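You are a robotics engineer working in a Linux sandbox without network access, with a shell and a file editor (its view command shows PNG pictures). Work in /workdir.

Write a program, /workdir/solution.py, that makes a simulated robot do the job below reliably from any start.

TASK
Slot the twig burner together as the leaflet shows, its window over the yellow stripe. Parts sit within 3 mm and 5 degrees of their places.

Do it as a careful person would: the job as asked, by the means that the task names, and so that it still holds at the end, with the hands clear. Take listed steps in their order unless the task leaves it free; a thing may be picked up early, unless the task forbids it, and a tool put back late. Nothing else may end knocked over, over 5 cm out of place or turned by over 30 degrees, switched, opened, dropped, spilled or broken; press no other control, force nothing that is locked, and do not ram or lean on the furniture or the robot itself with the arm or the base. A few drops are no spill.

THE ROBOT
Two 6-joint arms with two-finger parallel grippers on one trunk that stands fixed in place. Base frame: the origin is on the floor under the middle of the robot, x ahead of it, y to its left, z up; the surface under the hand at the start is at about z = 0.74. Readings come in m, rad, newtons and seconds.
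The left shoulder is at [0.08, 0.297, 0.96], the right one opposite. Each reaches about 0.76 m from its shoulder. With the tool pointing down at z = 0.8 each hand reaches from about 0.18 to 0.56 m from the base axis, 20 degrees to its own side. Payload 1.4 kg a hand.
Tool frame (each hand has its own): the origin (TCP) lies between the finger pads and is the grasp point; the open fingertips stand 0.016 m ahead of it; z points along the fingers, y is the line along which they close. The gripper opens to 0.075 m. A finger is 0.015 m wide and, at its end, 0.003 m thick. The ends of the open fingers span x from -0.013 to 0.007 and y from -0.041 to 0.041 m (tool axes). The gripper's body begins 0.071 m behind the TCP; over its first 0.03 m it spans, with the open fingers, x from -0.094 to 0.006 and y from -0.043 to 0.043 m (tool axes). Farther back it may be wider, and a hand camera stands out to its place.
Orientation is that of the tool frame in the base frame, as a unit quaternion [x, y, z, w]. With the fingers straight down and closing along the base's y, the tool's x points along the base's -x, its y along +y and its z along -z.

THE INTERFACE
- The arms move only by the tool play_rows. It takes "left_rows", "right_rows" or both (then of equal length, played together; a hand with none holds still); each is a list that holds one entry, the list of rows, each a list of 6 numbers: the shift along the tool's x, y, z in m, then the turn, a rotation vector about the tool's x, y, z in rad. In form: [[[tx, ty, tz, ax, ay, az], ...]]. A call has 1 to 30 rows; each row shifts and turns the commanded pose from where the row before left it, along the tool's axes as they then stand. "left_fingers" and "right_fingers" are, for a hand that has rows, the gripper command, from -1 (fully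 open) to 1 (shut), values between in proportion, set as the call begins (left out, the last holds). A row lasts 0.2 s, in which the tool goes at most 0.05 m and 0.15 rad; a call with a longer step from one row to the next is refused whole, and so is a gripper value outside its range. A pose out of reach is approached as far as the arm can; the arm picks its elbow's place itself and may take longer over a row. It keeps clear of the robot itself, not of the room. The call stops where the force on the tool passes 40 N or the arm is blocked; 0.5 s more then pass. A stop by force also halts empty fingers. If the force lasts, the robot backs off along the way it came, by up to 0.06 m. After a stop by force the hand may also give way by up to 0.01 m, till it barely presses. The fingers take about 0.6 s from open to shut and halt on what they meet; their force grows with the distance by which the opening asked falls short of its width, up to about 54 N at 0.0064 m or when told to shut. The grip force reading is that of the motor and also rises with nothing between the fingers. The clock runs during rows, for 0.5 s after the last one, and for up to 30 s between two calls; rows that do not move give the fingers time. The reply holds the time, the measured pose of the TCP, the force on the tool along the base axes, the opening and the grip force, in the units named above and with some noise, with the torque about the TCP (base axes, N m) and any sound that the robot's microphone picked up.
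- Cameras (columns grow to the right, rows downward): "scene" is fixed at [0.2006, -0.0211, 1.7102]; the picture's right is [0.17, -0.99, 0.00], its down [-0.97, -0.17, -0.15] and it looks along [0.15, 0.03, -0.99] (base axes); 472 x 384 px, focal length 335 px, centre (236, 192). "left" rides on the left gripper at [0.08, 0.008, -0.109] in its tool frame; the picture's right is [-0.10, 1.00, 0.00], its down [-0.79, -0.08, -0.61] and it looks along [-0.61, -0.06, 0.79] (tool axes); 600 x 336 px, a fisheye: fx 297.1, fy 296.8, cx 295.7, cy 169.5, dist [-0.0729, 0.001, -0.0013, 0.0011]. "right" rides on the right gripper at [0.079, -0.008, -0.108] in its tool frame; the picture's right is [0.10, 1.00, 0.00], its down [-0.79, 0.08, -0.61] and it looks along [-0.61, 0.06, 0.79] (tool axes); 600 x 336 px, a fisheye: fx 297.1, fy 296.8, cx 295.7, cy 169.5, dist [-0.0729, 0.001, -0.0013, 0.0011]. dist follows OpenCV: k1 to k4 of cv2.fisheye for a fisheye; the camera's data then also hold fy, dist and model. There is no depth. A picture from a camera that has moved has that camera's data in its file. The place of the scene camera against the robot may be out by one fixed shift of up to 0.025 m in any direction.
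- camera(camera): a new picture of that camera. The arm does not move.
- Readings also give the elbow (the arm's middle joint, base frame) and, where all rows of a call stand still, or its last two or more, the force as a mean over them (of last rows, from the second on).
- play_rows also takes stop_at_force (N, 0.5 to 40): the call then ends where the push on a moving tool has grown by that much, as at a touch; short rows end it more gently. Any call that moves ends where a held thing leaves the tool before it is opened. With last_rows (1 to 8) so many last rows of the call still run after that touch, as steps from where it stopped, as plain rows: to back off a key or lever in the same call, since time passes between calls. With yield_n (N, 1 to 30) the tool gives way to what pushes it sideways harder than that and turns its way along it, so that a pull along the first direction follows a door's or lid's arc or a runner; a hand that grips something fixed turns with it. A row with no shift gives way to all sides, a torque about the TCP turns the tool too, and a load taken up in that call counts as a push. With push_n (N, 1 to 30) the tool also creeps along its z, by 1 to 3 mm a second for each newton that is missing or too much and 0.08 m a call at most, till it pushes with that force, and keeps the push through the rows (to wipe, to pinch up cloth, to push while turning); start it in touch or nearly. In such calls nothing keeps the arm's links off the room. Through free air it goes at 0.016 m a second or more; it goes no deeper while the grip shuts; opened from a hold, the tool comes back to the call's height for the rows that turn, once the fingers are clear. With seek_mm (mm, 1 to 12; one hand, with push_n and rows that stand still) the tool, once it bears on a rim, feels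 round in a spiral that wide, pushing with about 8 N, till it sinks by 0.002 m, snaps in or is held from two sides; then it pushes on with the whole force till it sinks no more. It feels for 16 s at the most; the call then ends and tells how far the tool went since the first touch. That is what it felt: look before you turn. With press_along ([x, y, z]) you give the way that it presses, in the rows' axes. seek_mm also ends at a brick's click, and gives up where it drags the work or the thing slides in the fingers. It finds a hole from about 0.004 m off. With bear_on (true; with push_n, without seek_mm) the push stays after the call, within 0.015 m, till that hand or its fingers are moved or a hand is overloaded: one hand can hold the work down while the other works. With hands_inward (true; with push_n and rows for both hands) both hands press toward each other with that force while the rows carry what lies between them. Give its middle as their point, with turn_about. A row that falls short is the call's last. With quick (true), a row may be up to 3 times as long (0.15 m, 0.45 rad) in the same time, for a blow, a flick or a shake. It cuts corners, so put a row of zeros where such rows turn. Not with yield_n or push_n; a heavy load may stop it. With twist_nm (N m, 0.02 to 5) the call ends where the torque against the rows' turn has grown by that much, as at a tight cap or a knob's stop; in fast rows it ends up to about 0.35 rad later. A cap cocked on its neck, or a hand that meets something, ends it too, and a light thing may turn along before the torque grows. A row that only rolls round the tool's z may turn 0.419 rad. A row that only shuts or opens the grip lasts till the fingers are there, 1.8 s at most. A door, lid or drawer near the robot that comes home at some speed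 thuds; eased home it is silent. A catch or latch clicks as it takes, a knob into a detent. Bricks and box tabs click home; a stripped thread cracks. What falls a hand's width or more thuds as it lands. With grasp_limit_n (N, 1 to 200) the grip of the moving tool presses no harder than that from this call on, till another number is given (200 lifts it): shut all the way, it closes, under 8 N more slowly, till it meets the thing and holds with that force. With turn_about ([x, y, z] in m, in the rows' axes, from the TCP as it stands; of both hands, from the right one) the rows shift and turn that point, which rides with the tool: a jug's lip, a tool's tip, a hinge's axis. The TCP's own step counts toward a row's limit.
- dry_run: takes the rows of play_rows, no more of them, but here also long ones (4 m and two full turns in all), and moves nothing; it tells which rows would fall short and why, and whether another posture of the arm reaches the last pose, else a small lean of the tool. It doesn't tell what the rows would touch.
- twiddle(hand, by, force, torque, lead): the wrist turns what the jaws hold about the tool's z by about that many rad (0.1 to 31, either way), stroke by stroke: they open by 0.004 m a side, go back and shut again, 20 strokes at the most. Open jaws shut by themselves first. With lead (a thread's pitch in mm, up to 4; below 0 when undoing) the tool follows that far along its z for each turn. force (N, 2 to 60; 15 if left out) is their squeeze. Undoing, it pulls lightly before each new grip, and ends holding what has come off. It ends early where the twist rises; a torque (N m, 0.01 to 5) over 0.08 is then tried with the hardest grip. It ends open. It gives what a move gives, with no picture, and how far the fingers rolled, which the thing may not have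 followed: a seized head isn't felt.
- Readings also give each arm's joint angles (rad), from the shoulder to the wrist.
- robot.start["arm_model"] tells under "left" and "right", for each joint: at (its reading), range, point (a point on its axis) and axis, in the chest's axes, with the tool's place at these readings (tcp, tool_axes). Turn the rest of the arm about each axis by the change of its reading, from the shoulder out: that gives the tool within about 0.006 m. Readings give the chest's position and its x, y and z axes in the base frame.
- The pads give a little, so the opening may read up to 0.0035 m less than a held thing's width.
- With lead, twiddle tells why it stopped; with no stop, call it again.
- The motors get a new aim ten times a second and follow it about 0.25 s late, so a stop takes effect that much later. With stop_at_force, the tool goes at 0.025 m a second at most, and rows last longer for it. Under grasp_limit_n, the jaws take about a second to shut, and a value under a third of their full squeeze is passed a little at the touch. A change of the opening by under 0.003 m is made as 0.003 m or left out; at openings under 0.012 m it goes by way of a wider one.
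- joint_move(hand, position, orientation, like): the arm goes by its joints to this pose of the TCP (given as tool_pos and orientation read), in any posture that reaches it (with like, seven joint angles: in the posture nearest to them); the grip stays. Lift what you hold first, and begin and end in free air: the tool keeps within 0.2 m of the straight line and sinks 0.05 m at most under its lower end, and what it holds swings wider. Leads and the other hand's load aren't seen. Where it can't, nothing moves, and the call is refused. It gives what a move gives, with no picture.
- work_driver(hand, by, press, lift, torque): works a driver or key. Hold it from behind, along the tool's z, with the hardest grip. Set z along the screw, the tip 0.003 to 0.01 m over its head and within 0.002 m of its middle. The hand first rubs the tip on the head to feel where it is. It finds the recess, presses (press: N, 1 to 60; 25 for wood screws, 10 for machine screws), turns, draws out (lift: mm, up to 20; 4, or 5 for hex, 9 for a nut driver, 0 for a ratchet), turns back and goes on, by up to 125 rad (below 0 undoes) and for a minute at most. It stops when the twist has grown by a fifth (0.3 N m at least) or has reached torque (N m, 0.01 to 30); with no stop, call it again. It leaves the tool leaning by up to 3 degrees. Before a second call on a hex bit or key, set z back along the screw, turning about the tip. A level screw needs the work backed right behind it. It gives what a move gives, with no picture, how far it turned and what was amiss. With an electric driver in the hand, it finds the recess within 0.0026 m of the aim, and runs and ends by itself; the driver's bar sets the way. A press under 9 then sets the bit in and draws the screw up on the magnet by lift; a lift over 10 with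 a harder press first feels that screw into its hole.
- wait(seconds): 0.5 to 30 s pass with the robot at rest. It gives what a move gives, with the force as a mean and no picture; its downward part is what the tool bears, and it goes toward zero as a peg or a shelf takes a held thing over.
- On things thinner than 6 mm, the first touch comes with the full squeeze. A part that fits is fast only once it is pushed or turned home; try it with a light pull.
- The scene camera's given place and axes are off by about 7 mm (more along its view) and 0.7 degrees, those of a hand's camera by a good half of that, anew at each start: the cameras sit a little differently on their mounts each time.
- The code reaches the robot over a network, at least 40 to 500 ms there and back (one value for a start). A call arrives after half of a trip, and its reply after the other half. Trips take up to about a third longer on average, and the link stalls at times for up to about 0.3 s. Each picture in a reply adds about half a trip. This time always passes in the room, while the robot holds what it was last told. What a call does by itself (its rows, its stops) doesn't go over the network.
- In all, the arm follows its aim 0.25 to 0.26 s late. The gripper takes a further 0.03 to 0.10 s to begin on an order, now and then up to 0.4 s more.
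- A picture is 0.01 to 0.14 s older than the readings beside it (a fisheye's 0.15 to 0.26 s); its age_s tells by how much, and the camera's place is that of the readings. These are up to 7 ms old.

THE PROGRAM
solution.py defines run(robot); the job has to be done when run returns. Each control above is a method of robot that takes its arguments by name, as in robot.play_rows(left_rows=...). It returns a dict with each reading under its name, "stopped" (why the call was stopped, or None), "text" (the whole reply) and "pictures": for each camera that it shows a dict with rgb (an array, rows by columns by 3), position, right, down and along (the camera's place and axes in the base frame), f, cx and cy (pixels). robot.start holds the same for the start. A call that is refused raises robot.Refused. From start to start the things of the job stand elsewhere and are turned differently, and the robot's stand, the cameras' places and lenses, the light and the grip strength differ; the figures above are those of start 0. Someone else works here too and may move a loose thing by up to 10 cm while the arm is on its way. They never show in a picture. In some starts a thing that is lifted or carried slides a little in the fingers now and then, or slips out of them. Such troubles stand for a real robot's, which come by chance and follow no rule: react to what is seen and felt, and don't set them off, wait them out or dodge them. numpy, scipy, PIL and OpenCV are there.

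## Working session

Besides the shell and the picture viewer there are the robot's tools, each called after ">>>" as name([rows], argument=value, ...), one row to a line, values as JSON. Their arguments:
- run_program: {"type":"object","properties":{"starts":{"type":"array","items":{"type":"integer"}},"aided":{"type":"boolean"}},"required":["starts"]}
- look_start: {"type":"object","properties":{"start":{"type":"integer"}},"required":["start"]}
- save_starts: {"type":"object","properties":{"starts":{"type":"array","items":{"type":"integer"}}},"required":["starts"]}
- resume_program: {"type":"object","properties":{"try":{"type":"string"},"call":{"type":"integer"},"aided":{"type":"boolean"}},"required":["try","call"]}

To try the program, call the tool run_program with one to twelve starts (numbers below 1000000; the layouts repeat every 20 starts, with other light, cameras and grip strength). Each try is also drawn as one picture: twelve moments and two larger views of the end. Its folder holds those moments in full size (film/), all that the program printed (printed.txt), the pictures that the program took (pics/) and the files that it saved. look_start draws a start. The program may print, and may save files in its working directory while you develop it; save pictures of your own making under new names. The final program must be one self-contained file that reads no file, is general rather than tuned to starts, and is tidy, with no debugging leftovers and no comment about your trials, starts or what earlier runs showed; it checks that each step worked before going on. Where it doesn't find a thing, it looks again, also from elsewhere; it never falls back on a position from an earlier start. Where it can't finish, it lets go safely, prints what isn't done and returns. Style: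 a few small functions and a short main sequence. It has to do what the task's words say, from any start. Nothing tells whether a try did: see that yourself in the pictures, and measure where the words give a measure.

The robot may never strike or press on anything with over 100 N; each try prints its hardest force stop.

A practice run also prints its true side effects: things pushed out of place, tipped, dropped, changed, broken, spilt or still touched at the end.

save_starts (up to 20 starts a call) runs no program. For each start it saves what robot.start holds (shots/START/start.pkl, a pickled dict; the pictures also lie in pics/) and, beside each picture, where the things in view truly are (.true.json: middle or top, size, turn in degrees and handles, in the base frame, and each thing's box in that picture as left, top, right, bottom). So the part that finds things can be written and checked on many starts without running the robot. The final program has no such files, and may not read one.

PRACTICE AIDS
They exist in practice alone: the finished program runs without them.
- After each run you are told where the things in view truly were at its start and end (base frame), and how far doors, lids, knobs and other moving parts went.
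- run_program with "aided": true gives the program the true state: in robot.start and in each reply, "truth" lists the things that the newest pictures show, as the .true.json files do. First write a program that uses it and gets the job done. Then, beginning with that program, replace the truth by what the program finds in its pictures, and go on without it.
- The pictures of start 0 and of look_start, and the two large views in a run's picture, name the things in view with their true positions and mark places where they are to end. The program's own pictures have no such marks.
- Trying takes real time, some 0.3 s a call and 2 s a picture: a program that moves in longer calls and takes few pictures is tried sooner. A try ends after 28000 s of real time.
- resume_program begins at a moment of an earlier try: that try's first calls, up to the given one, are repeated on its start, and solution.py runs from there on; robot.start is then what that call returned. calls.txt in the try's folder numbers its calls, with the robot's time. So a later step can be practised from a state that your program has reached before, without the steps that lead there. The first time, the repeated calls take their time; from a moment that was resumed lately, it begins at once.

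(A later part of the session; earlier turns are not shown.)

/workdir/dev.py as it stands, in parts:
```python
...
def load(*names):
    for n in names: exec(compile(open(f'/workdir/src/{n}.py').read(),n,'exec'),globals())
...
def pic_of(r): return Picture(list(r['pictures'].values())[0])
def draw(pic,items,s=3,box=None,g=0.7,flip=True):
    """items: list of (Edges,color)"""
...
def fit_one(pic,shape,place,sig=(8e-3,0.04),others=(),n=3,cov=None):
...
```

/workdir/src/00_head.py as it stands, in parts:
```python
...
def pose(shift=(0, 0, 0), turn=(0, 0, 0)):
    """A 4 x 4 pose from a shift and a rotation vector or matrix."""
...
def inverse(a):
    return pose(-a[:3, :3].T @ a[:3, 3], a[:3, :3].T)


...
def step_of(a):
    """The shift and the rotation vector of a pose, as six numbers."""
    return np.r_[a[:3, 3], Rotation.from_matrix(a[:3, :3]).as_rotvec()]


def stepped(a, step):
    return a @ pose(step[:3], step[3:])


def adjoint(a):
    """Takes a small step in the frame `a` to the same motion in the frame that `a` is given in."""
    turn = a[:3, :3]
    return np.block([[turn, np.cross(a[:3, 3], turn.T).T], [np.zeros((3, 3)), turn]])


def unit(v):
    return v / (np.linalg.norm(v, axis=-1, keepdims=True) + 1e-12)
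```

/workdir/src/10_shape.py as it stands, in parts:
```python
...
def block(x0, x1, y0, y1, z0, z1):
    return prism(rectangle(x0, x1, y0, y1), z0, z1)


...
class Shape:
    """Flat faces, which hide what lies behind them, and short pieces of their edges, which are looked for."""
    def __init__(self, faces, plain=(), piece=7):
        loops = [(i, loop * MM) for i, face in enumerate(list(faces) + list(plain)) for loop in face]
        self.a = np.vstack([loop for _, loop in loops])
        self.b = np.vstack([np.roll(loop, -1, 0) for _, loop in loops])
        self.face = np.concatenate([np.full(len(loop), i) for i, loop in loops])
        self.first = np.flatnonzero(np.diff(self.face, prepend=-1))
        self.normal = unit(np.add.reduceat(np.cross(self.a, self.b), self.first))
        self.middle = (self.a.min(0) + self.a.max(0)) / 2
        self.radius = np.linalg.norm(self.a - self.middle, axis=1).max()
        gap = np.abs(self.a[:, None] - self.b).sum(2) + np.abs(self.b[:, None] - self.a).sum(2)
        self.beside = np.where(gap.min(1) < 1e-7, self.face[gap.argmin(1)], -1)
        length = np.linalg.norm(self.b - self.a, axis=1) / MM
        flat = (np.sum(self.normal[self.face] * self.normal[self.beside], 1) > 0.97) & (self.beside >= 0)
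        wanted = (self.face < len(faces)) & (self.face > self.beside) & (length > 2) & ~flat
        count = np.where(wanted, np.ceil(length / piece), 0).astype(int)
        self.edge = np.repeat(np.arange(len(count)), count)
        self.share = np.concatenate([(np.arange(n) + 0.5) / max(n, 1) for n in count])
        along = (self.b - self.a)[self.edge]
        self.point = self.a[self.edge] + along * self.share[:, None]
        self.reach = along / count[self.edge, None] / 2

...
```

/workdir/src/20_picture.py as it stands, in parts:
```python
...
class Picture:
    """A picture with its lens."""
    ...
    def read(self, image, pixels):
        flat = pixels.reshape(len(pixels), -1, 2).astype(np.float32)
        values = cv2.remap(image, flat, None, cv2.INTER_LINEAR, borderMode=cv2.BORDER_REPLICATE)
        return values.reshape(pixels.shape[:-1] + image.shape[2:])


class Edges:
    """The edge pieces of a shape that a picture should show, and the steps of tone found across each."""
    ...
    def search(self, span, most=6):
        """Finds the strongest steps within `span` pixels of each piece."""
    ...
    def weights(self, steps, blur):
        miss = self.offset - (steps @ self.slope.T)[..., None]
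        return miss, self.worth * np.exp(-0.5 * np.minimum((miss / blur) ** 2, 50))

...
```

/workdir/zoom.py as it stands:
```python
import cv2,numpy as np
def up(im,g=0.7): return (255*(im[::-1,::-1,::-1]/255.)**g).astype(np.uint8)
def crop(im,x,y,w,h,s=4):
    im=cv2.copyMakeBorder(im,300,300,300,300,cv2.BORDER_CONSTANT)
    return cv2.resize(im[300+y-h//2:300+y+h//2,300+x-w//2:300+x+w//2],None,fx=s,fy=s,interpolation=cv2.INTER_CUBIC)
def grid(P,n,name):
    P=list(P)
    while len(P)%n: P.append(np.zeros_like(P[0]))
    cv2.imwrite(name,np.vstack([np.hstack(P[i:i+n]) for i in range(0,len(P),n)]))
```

View /workdir/view/t.png

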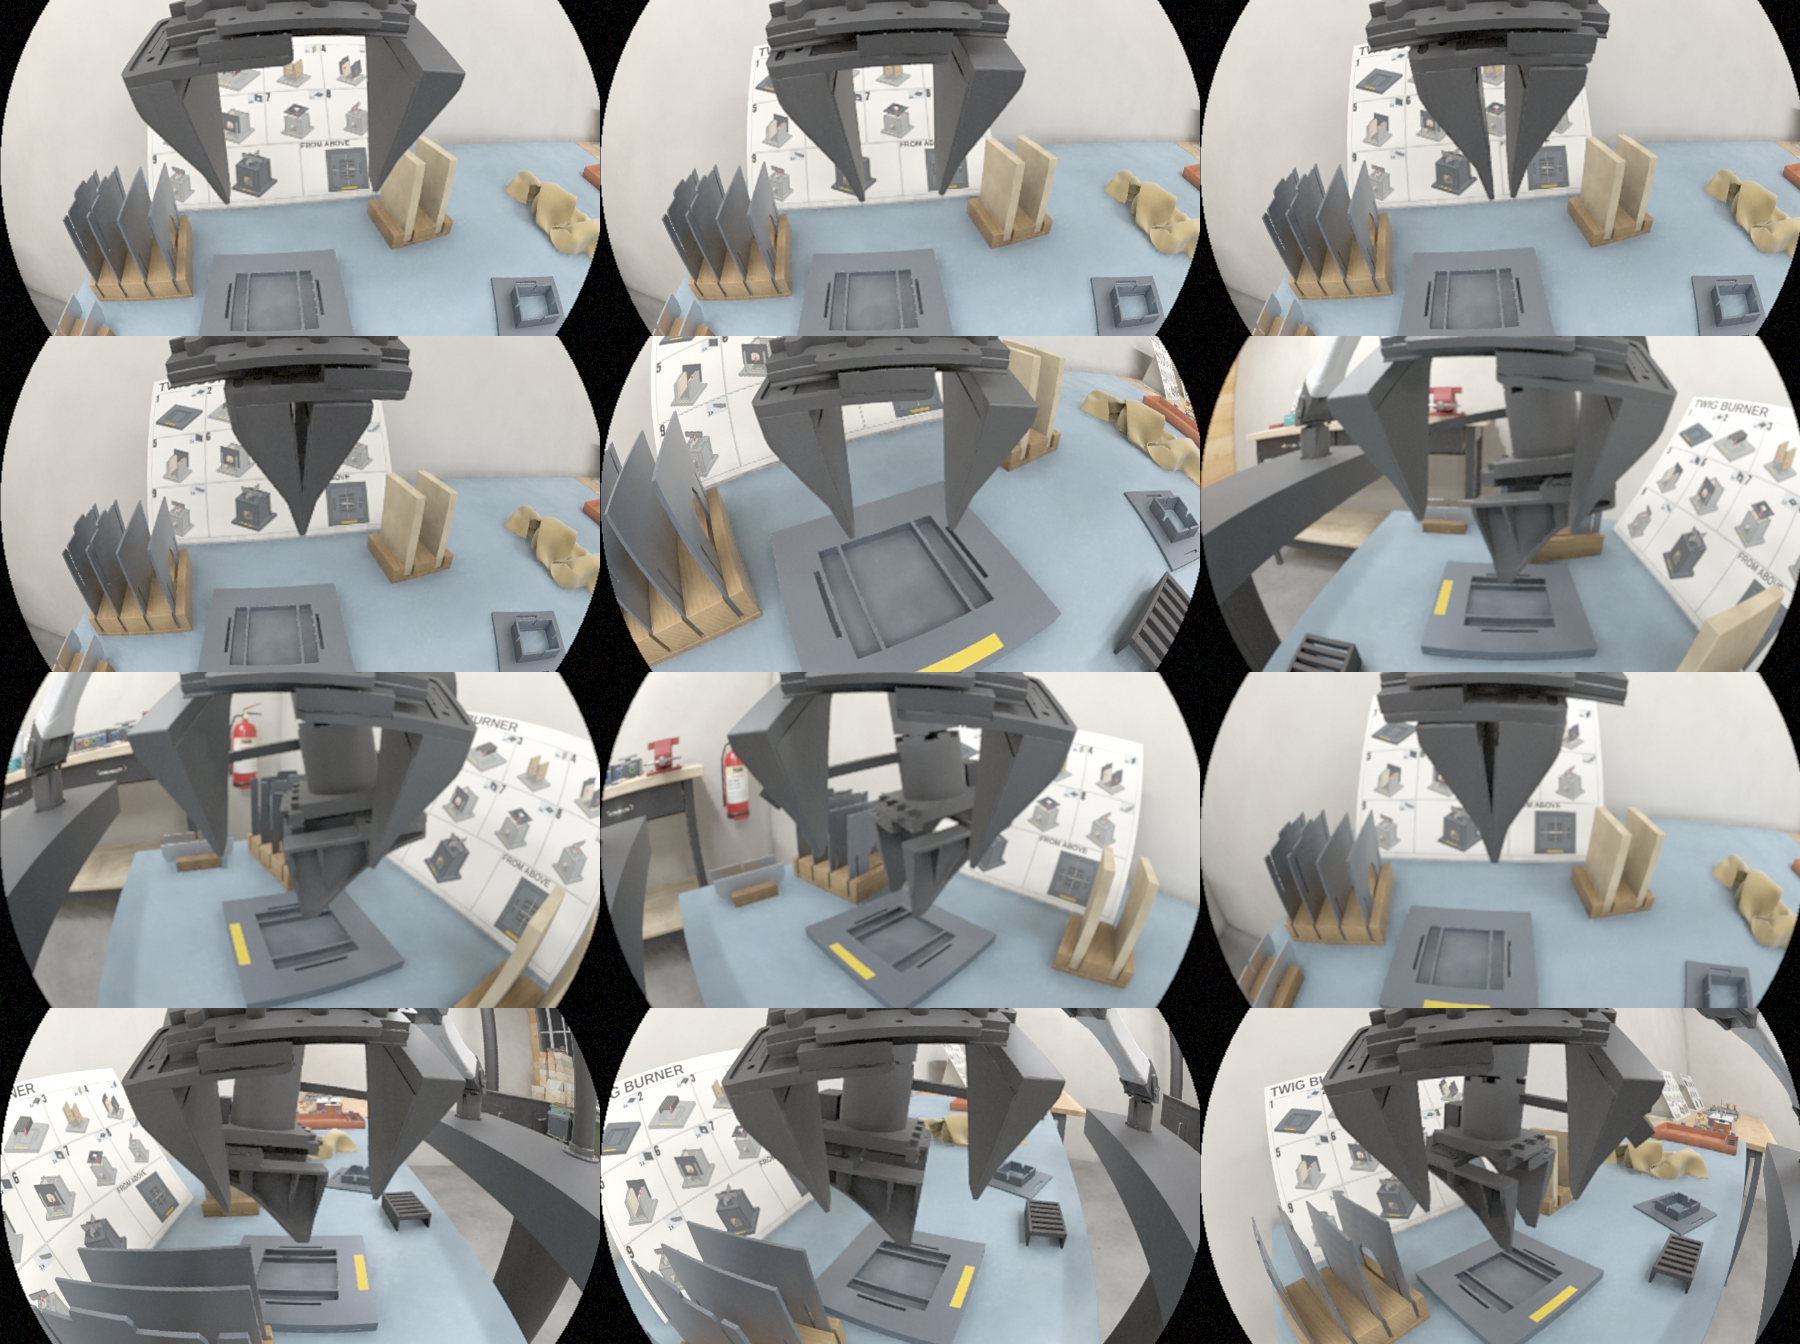

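```bash
cd /workdir; python3 -c "
from dev import *
st,log=pickle.load(open('runs/006_start8/log.pkl','rb'))
def raw(i,x0,y0,w,h,s,g=0.5):
    im=list(log[i]['pictures'].values())[0]['rgb'][y0:y0+h,x0:x0+w,::-1]
    im=np.clip(255*(im/130.)**0.8,0,255).astype(np.uint8)
    im=cv2.resize(im,None,fx=s,fy=s,interpolation=cv2.INTER_CUBIC)
    for x in range((x0+19)//20*20,x0+w,20):
        cv2.putText(im,str(x),(int((x-x0+.5)*s)-12,12),0,0.4,(0,0,255))
        for y in range((y0+19)//20*20,y0+h,20): cv2.circle(im,(int((x-x0+.5)*s),int((y-y0+.5)*s)),1,(0,0,255),-1)
    for y in range((y0+19)//20*20,y0+h,20): cv2.putText(im,str(y),(0,int((y-y0+.5)*s)+4),0,0.4,(0,0,255))
    return im
a=raw(0,120,116,380,220,5)
b=np.hstack([raw(7,215,76,130,150,5),raw(17,270,80,125,150,5),raw(9,210,70,125,150,5)])
cv2.imwrite('view/t.png',np.vstack([a,b]))
"

```

```text
(no output)
```

View /workdir/view/t.png

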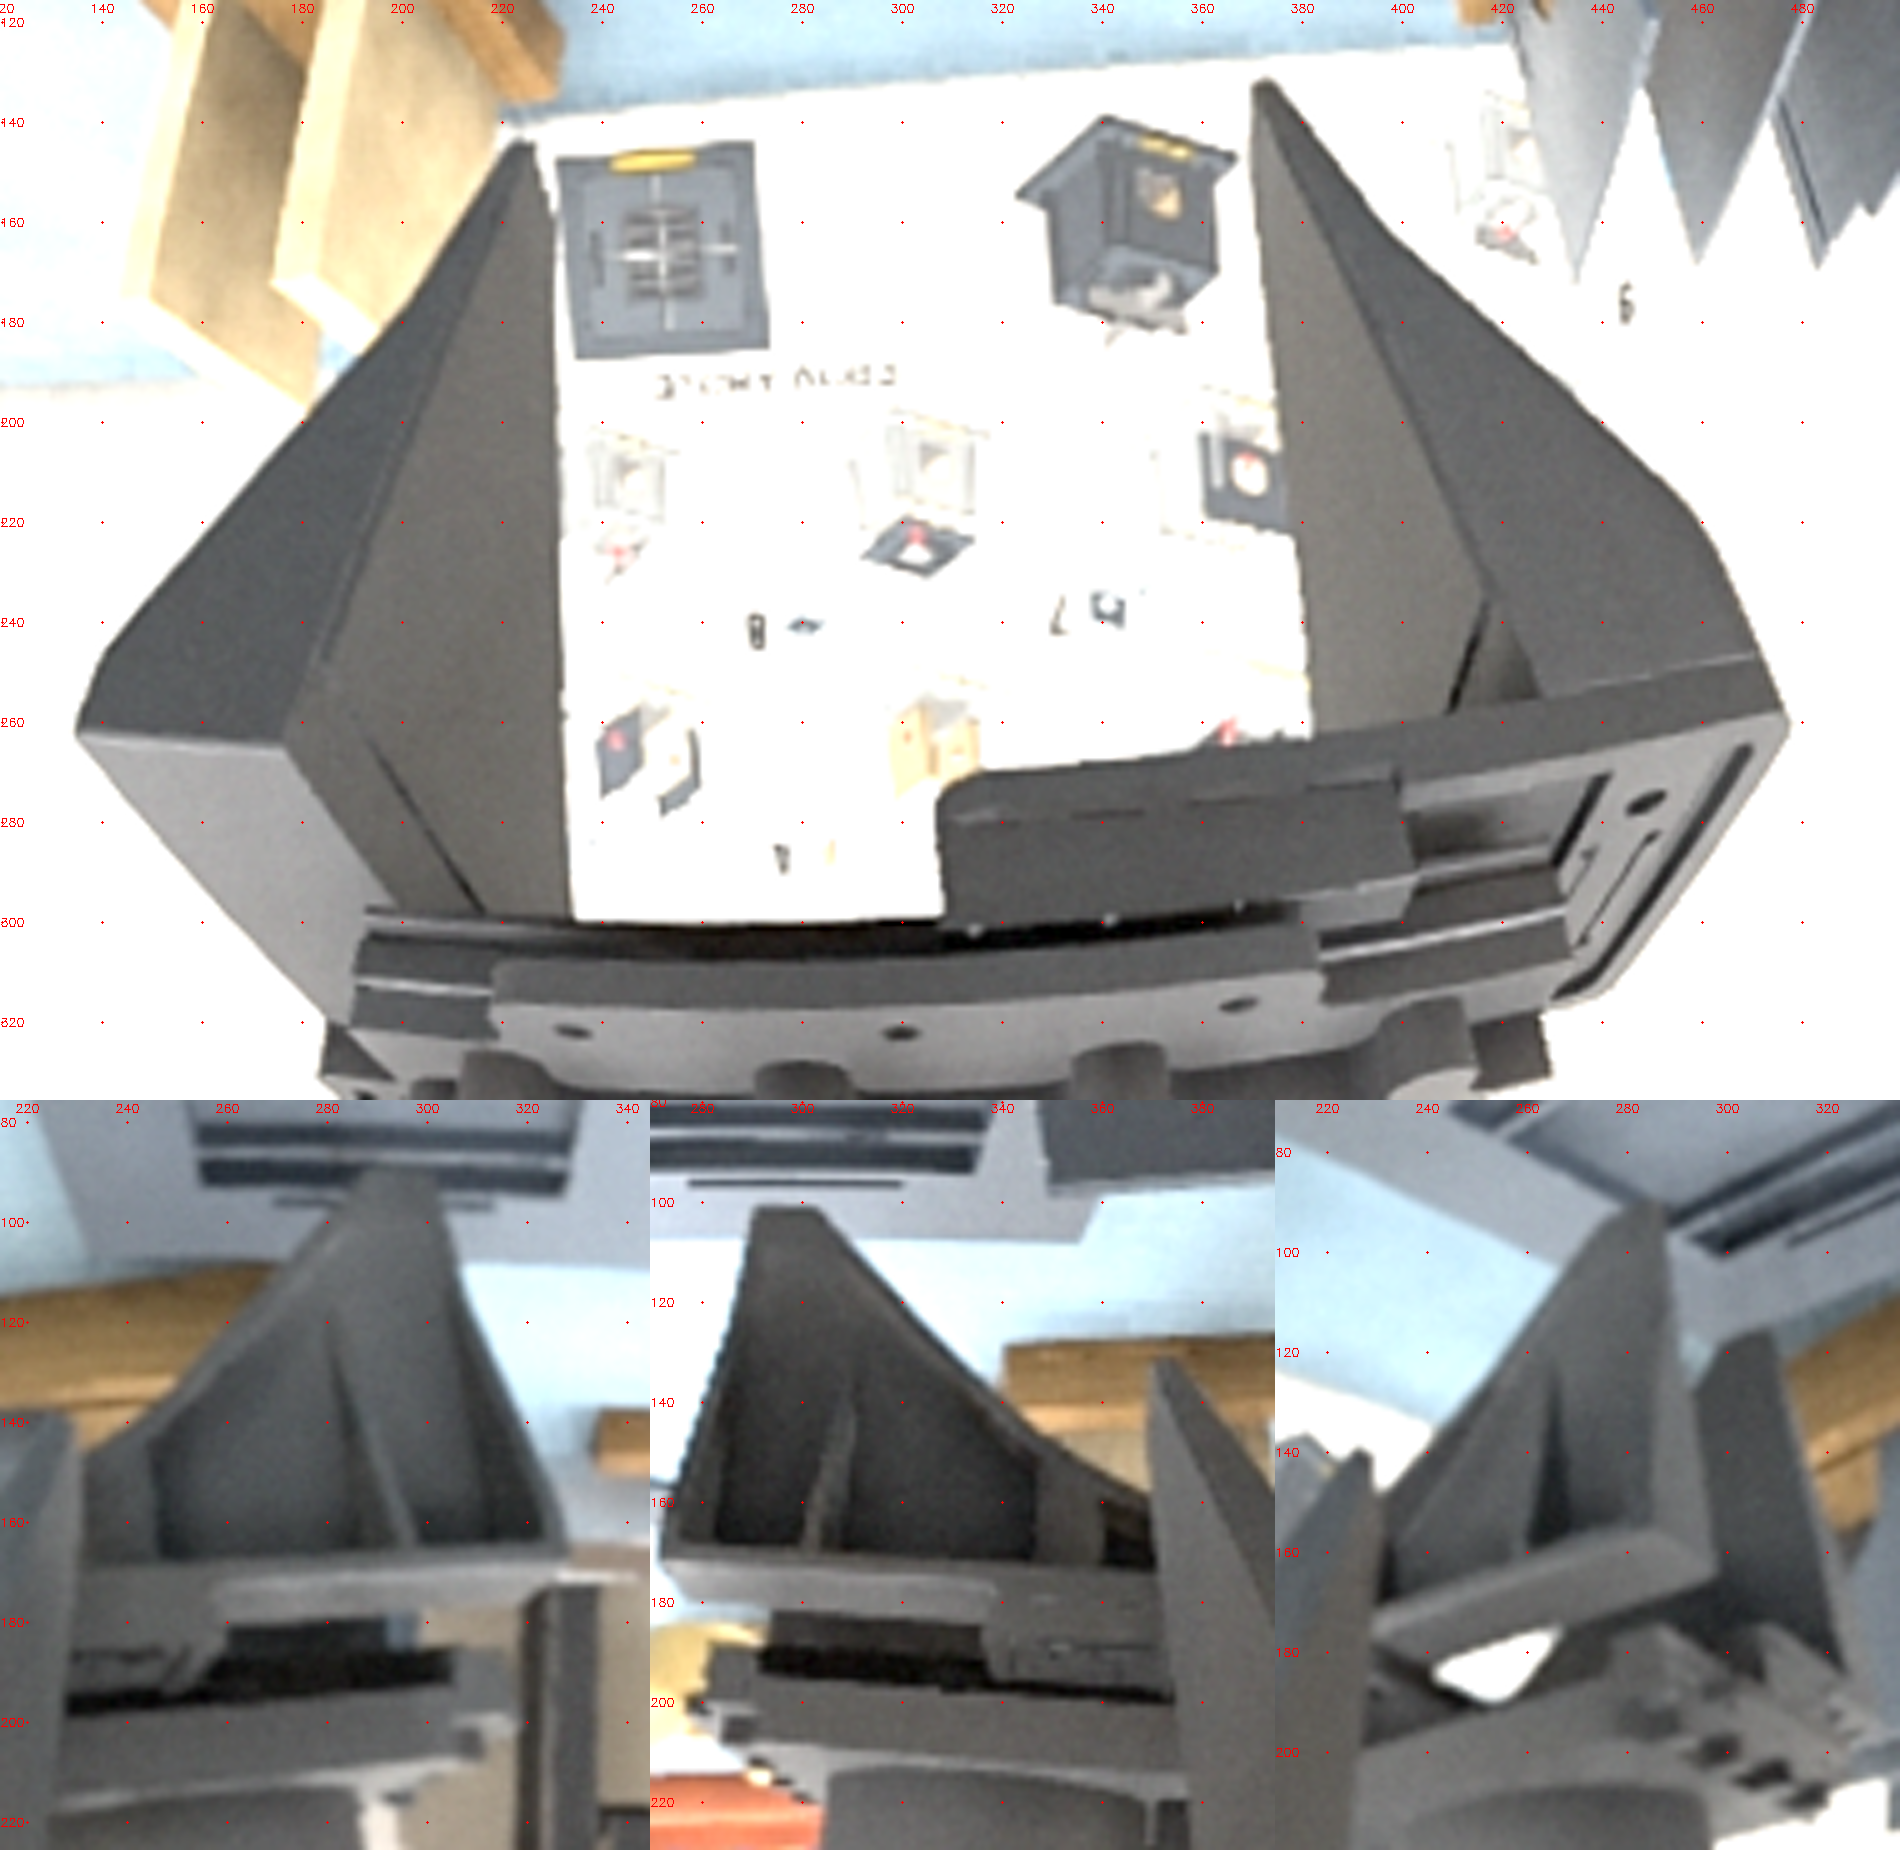

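```bash
cd /workdir; cat >> dev.py <<'EOF'
def ray(pic,uv):
    d=pic.data; m=(np.array(uv,float)-(d['cx'],d['cy']))/(d['f'],d.get('fy',d['f'])); r=np.linalg.norm(m)
    if 'dist' not in d: return unit(np.r_[m,1])
    t=r
    for _ in range(20): t=r/np.polyval(np.r_[d['dist'][::-1],1],t*t)
    return np.r_[m/r*np.sin(t),np.cos(t)]
def hit(pic,C,uv,n,c):
    v=C[:3,:3]@ray(pic,uv); o=C[:3,3]; return o+v*(c-o@n)/(v@n)
def tool_of(r,side): return pose(r[side+'_tool_pos'],Rotation.from_quat(r[side+'_orientation']).as_matrix())
EOF
python3 -c "
from dev import *
for side in ('left','right'):
  M=[]
  for i in range(20):
    d=pickle.load(open(f'shots/{i}/start.pkl','rb')); M.append(step_of(inverse(tool_of(d,side))@Picture(d['pictures'][side]).given))
  M=np.array(M); print(side,M.mean(0)*1e3,M.std(0)*1e3)
st,log=pickle.load(open('runs/006_start8/log.pkl','rb'))
pic=pic_of(log[0]); C=inverse(tool_of(log[0]['pose'],'left'))@pic.given
A=[hit(pic,C,uv,Y,-.0375)*1e3 for uv in [(226,144),(230,159),(232,240),(234,299),(177,265),(200,297)]]
B=[hit(pic,C,uv,Y,.0375)*1e3 for uv in [(370.5,132),(370,148),(382,263),(427,255)]]
print(np.array(A),np.array(B))
for P,Q,U in ((A[0],A[4],[(222,145),(208,169),(141,246),(135,263)]),(B[0],B[3],[(374.5,132),(395,158),(460,218),(477,260),(308,275),(309,299)])):
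    n=unit(np.cross(Q-P,Y)); print(np.array([hit(pic,C,uv,n,P@n/1e3)*1e3 for uv in U]))
"

```

```text
left [  80.28    7.76 -109.6  -496.65 -547.42 1601.8 ] [0.54 0.31 0.41 1.48 1.18 1.02]
right [  80.29   -7.8  -109.72 -533.76 -483.97 1415.28] [0.33 0.35 0.31 1.22 0.67 0.86]
[[  0.57 -37.5   20.43]
 [ -9.26 -37.5   20.34]
 [-36.52 -37.5  -14.34]
 [-53.04 -37.5  -41.45]
 [  8.72 -37.5  -61.68]
 [-12.9  -37.5  -61.81]] [[  3.59  37.5   15.43]
 [ -5.71  37.5   14.87]
 [-40.59  37.5  -32.33]
 [ 13.29  37.5  -66.43]]
[[  0.64 -39.61  19.73]
 [  2.99 -41.08  -3.96]
 [  7.94 -55.69 -53.84]
 [  8.77 -54.83 -62.21]]
[[  3.63  39.53  15.14]
 [  6.84  42.37 -12.02]
 [ 11.76  54.41 -53.59]
 [ 13.97  52.43 -72.22]
 [ 13.52   4.04 -68.42]
 [ 14.45   4.16 -76.23]]
```

```bash
cd /workdir; cat > t5.py <<'EOF'
from dev import *
def finger(p,w):
    F=[];Pl=[]
    near=lambda z:p['xa']+(17-z)*p['na']/100
    far=lambda z:p['xb']-(17-z)*p['fa']/100
    for s in (1,-1):
        def ring(z,t,t2): return np.array([(near(z),s*w/2,z),(near(z),s*(w/2+t),z),(far(z),s*(w/2+t2),z),(far(z),s*w/2,z)])
        R=[ring(p['zt'],p['t0'],2),ring(p['z1'],p['t1'],4),ring(-52,p['t2'],15)]
        f=[[R[0]]]+[[np.array([a[i],a[i-1],b[i-1],b[i]])] for a,b in zip(R,R[1:]) for i in range(4)]
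        F+=f if s<0 else [[l[::-1] for l in x] for x in f]
    return F
def grip(p,w):
    F=finger(p,w)
    S=Shape(F,block(-94,6,-43,43,-101,-71)+block(-20,12,-w/2+4,w/2+18,-76,-66),piece=4)
    return S
par=dict(xa=2,xb=-7,zt=17,na=11,fa=72,t0=2,t1=4.2,z1=-8,t2=17.5)
if __name__=='__main__':
  S=grip(par,75); print(S.normal[:9])
  st,log=pickle.load(open('runs/006_start8/log.pkl','rb'))
  groups=[]
  for side in ('left','right'):
    groups.append([(pic_of(r),r['pose'][side+'_width']*1e3,inverse(pic_of(r).given)@tool_of(r['pose'],side)) for r in log if side in r['pictures'] and r['tag']!='other' and r['pose'][side+'_width']>0.015])
  for i in range(20):
    if i==8: continue
    d=pickle.load(open(f'shots/{i}/start.pkl','rb'))
    for side in ('left','right'):
        pic=Picture(d['pictures'][side]); groups.append([(pic,d[side+'_width']*1e3,inverse(pic.given)@tool_of(d,side))])
  free=list(par)
  steps=[np.zeros(6) for g in groups]
  for it in range(7):
    H=np.eye(len(free))/4**2;b=np.zeros(len(free));out=[];keep=[]
    for gi,g in enumerate(groups):
        nom=g[0][2]; A=adjoint(inverse(nom)); cov=A@np.diag([.003**2]*3+[(.3*DEG)**2]*3)@A.T
        if it in(0,2):
            pl,e=fit_one(g[0][0],grip(par,g[0][1]),nom,cov=cov); steps[gi]=step_of(inverse(nom)@pl)
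        pl=stepped(nom,steps[gi]); Jc=[];Jp=[];W=[];Rr=[]
        for pic,w,_ in g:
            S=grip(par,w); e=Edges(pic,S,pl,[(S,pl)]); e.search(4,4)
            miss,near=e.weights(np.zeros(6),1.5 if it<4 else .8); sh=near/(near.sum(1,keepdims=True)+0.15); e.share=sh
            ww=sh.sum(1); W.append(ww); Rr.append((sh*miss).sum(1)/(ww+1e-9)); Jc.append(e.slope)
            D=[]
            for f in free:
                S2=grip({**par,f:par[f]+0.01},w); D.append(((S2.a[S.edge]*(1-S.share[:,None])+S2.b[S.edge]*S.share[:,None])-S.point)/0.01)
            Jp.append(np.stack([np.sum(d[e.index]*e.slope[:,:3],1) for d in D],1))
            if len(out)<6 and (w<20 or w>70): out.append(draw(pic,[(e,(0,255,0))],2,(300,220,380,220),0.5))
        Jc,Jp,w,r=np.vstack(Jc),np.vstack(Jp),np.concatenate(W),np.concatenate(Rr)
        pr=np.linalg.inv(cov); Hc=np.linalg.inv(Jc.T*w@Jc+pr); X_=Jp.T*w@Jc; bc=Jc.T@(w*r)-pr@steps[gi]
        H+=Jp.T*w@Jp-X_@Hc@X_.T; b+=Jp.T@(w*r)-X_@Hc@bc; keep.append((Hc,bc,X_,np.sqrt((w*r*r).sum()/w.sum()),w.mean()))
    d=np.linalg.solve(H,b)
    for f,x in zip(free,d): par[f]+=x
    for gi,(Hc,bc,X_,*_) in enumerate(keep): steps[gi]+=Hc@(bc-X_.T@d)
    print(' '.join(f'{f}={par[f]:.2f}({s:.2f})' for f,s in zip(free,np.sqrt(np.diag(np.linalg.inv(H))))),np.mean([k[3:] for k in keep],0))
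  M=np.array([step_of(g[0][2]@inverse(stepped(g[0][2],s))) for g,s in zip(groups,steps)])
  print(M.mean(0)*1e3,M.std(0)*1e3,M[:2]*1e3,np.sqrt(np.diag(keep[5][0]))*1e3)
  grid(out,2,'view/t.png')
EOF
python3 t5.py
```

```text
[[ 0.    0.   -1.  ]
 [ 0.    1.    0.  ]
 [-0.99  0.   -0.11]
 [ 0.01 -1.   -0.09]
 [ 0.81  0.   -0.58]
 [ 0.    1.    0.  ]
 [-0.99  0.   -0.11]
 [ 0.03 -0.96 -0.27]
 [ 0.81  0.   -0.58]]
xa=5.59(0.48) xb=-3.99(0.50) zt=16.73(0.15) na=8.03(0.27) fa=70.14(0.39) t0=1.90(0.06) t1=5.65(0.08) z1=-10.11(0.24) t2=18.54(0.14) [1.06 0.64]
xa=7.64(0.49) xb=-3.70(0.50) zt=16.16(0.13) na=3.47(0.29) fa=68.99(0.36) t0=1.11(0.07) t1=5.36(0.10) z1=-12.18(0.23) t2=19.55(0.13) [0.92 0.65]
xa=8.61(0.49) xb=-3.04(0.50) zt=15.82(0.14) na=1.67(0.32) fa=68.55(0.37) t0=0.91(0.08) t1=5.92(0.10) z1=-13.85(0.23) t2=20.28(0.14) [0.8  0.68]
xa=8.81(0.49) xb=-3.11(0.50) zt=15.61(0.13) na=0.86(0.32) fa=68.20(0.37) t0=0.80(0.08) t1=6.26(0.11) z1=-14.98(0.22) t2=20.77(0.13) [0.81 0.67]
xa=9.20(0.50) xb=-2.62(0.50) zt=15.13(0.16) na=-0.23(0.37) fa=69.32(0.41) t0=0.62(0.09) t1=6.41(0.12) z1=-16.01(0.25) t2=21.14(0.16) [0.58 0.59]
xa=9.41(0.50) xb=-2.25(0.50) zt=14.75(0.15) na=-0.95(0.37) fa=70.33(0.41) t0=0.52(0.09) t1=6.49(0.07) z1=-16.33(0.12) t2=21.46(0.15) [0.56 0.56]
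xa=9.60(0.50) xb=-2.08(0.50) zt=14.57(0.15) na=-1.44(0.38) fa=70.94(0.42) t0=0.39(0.09) t1=6.50(0.07) z1=-16.49(0.12) t2=21.60(0.15) [0.55 0.57]
[ 0.09  1.07 -1.46 -0.69  0.84  1.33] [2.35 2.82 4.49 2.9  2.02 3.8 ] [[-1.37  0.2  -9.78 -3.04  1.6  -0.93]
 [-2.54 -4.18 -4.68 -4.42 -6.29  4.81]] [0.17 0.12 0.32 3.03 3.75 4.23]
```

View /workdir/view/t.png

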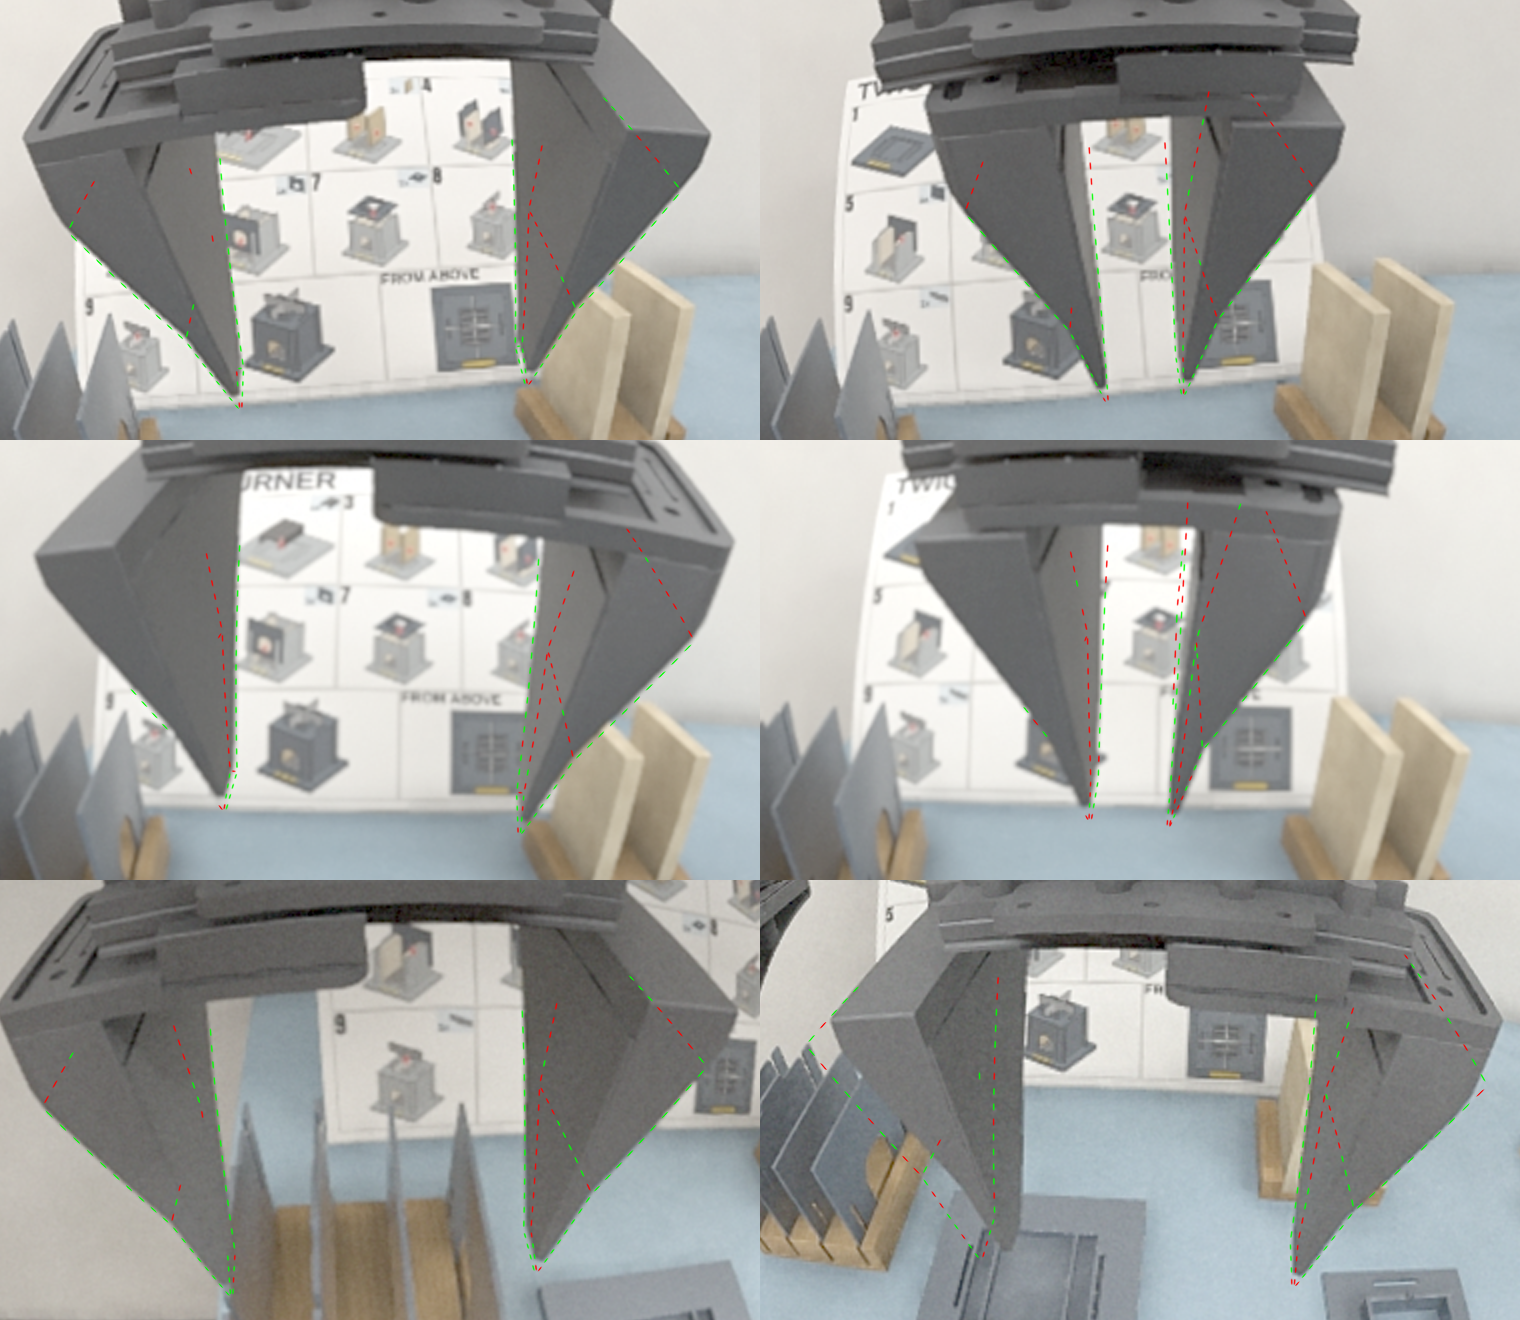

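```bash
cd /workdir; python3 - <<'EOF'
s=open('t5.py').read()
a=s.index('def finger');b=s.index("if __name__")
s=s[:a]+'''def finger(p,w):
    F=[];Pl=[]
    near=lambda z:p['xa']+(17-z)*p['na']/100
    far=lambda z:p['xb']-(17-z)*p['fa']/100
    for s in (1,-1):
        def ring(z,t,t2): return np.array([(near(z),s*(w/2+p['g0']+p['gn']*(17-z)/100),z),(near(z),s*(w/2+t),z),(far(z),s*(w/2+t2),z),(far(z),s*(w/2+p['g0']+p['gf']*(17-z)/100),z)])
        R=[ring(p['zt'],p['t0'],2),ring(p['z1'],p['t1'],3.5),ring(-50,p['t2'],8)]
        f=[[R[0]]]+[[np.array([a[i],a[i-1],b[i-1],b[i]])] for a,b in zip(R,R[1:]) for i in range(4)]
        F+=f if s>0 else [[l[::-1] for l in x] for x in f]
    return F
def grip(p,w):
    F=finger(p,w)
    S=Shape(F,block(-94,6,-43,43,-101,-71)+block(-20,12,-w/2+4,w/2+18,-76,-64),piece=3)
    k=~((np.abs(S.a[S.edge,2]+.05)<1e-6)&(np.abs(S.b[S.edge,2]+.05)<1e-6))
    for n in ('edge','share','point','reach'): setattr(S,n,getattr(S,n)[k])
    return S
par=dict(xa=2.5,xb=-6.5,zt=17,na=11,fa=72,t0=2.2,t1=4.2,z1=-8,t2=16.5,g0=0,gn=0,gf=0)
'''+s[b:]
s=s.replace("; print(S.normal[:9])","").replace("if it in(0,2)","if it in(0,2,4)").replace("range(7)","range(9)")
open('t5.py','w').write(s)
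EOF
sed -i 's/(length > 2)/(length > 1.5)/' src/10_shape.py; python3 t5.py
```

```text
xa=6.31(0.50) xb=-2.32(0.67) zt=14.69(0.54) na=6.62(0.33) fa=82.68(1.27) t0=2.73(0.09) t1=5.67(0.09) z1=-9.43(0.57) t2=18.88(0.22) g0=-0.46(0.07) gn=2.47(0.19) gf=2.54(0.25) [0.87 0.8 ]
xa=6.87(0.50) xb=-1.80(0.70) zt=14.24(0.52) na=3.66(0.33) fa=88.60(1.29) t0=3.03(0.08) t1=6.89(0.09) z1=-12.40(0.56) t2=20.69(0.23) g0=-0.65(0.07) gn=4.10(0.19) gf=4.26(0.26) [0.61 0.83]
xa=7.17(0.50) xb=-1.33(0.73) zt=13.86(0.52) na=2.02(0.35) fa=91.99(1.36) t0=2.97(0.09) t1=7.24(0.09) z1=-13.00(0.55) t2=21.67(0.25) g0=-0.76(0.08) gn=4.89(0.20) gf=5.08(0.27) [0.49 0.83]
xa=7.26(0.50) xb=-1.17(0.74) zt=13.75(0.52) na=1.57(0.36) fa=93.13(1.40) t0=2.94(0.08) t1=7.34(0.09) z1=-13.12(0.54) t2=21.96(0.26) g0=-0.80(0.08) gn=5.17(0.20) gf=5.33(0.28) [0.47 0.83]
xa=7.23(0.50) xb=-1.42(0.75) zt=13.86(0.52) na=0.86(0.38) fa=92.38(1.43) t0=2.97(0.08) t1=7.47(0.09) z1=-12.77(0.54) t2=22.54(0.27) g0=-0.71(0.09) gn=5.17(0.21) gf=5.16(0.29) [0.39 0.79]
xa=7.25(0.50) xb=-1.49(0.74) zt=13.90(0.52) na=0.63(0.38) fa=92.26(1.42) t0=2.96(0.08) t1=7.49(0.09) z1=-12.65(0.54) t2=22.70(0.27) g0=-0.69(0.09) gn=5.20(0.21) gf=5.12(0.29) [0.37 0.79]
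xa=7.26(0.50) xb=-1.50(0.75) zt=13.90(0.52) na=0.54(0.38) fa=92.24(1.42) t0=2.95(0.09) t1=7.50(0.10) z1=-12.60(0.54) t2=22.77(0.27) g0=-0.69(0.09) gn=5.22(0.21) gf=5.12(0.29) [0.37 0.79]
xa=7.26(0.50) xb=-1.54(0.74) zt=13.93(0.52) na=0.53(0.38) fa=92.18(1.41) t0=2.95(0.09) t1=7.50(0.10) z1=-12.57(0.54) t2=22.78(0.27) g0=-0.68(0.08) gn=5.20(0.21) gf=5.10(0.28) [0.37 0.79]
xa=7.26(0.50) xb=-1.53(0.74) zt=13.92(0.52) na=0.50(0.38) fa=92.18(1.42) t0=2.95(0.09) t1=7.50(0.10) z1=-12.56(0.54) t2=22.80(0.27) g0=-0.68(0.09) gn=5.21(0.21) gf=5.10(0.29) [0.37 0.79]
[-0.01 -0.04  0.    0.25  2.26  1.61] [2.5  2.75 4.82 3.   3.66 3.67] [[-1.04 -0.72 -7.7   3.93  0.25 -0.23]
 [-3.73 -4.86 -3.28  2.73  0.46  4.07]] [0.13 0.08 0.31 2.1  3.11 2.83]
```

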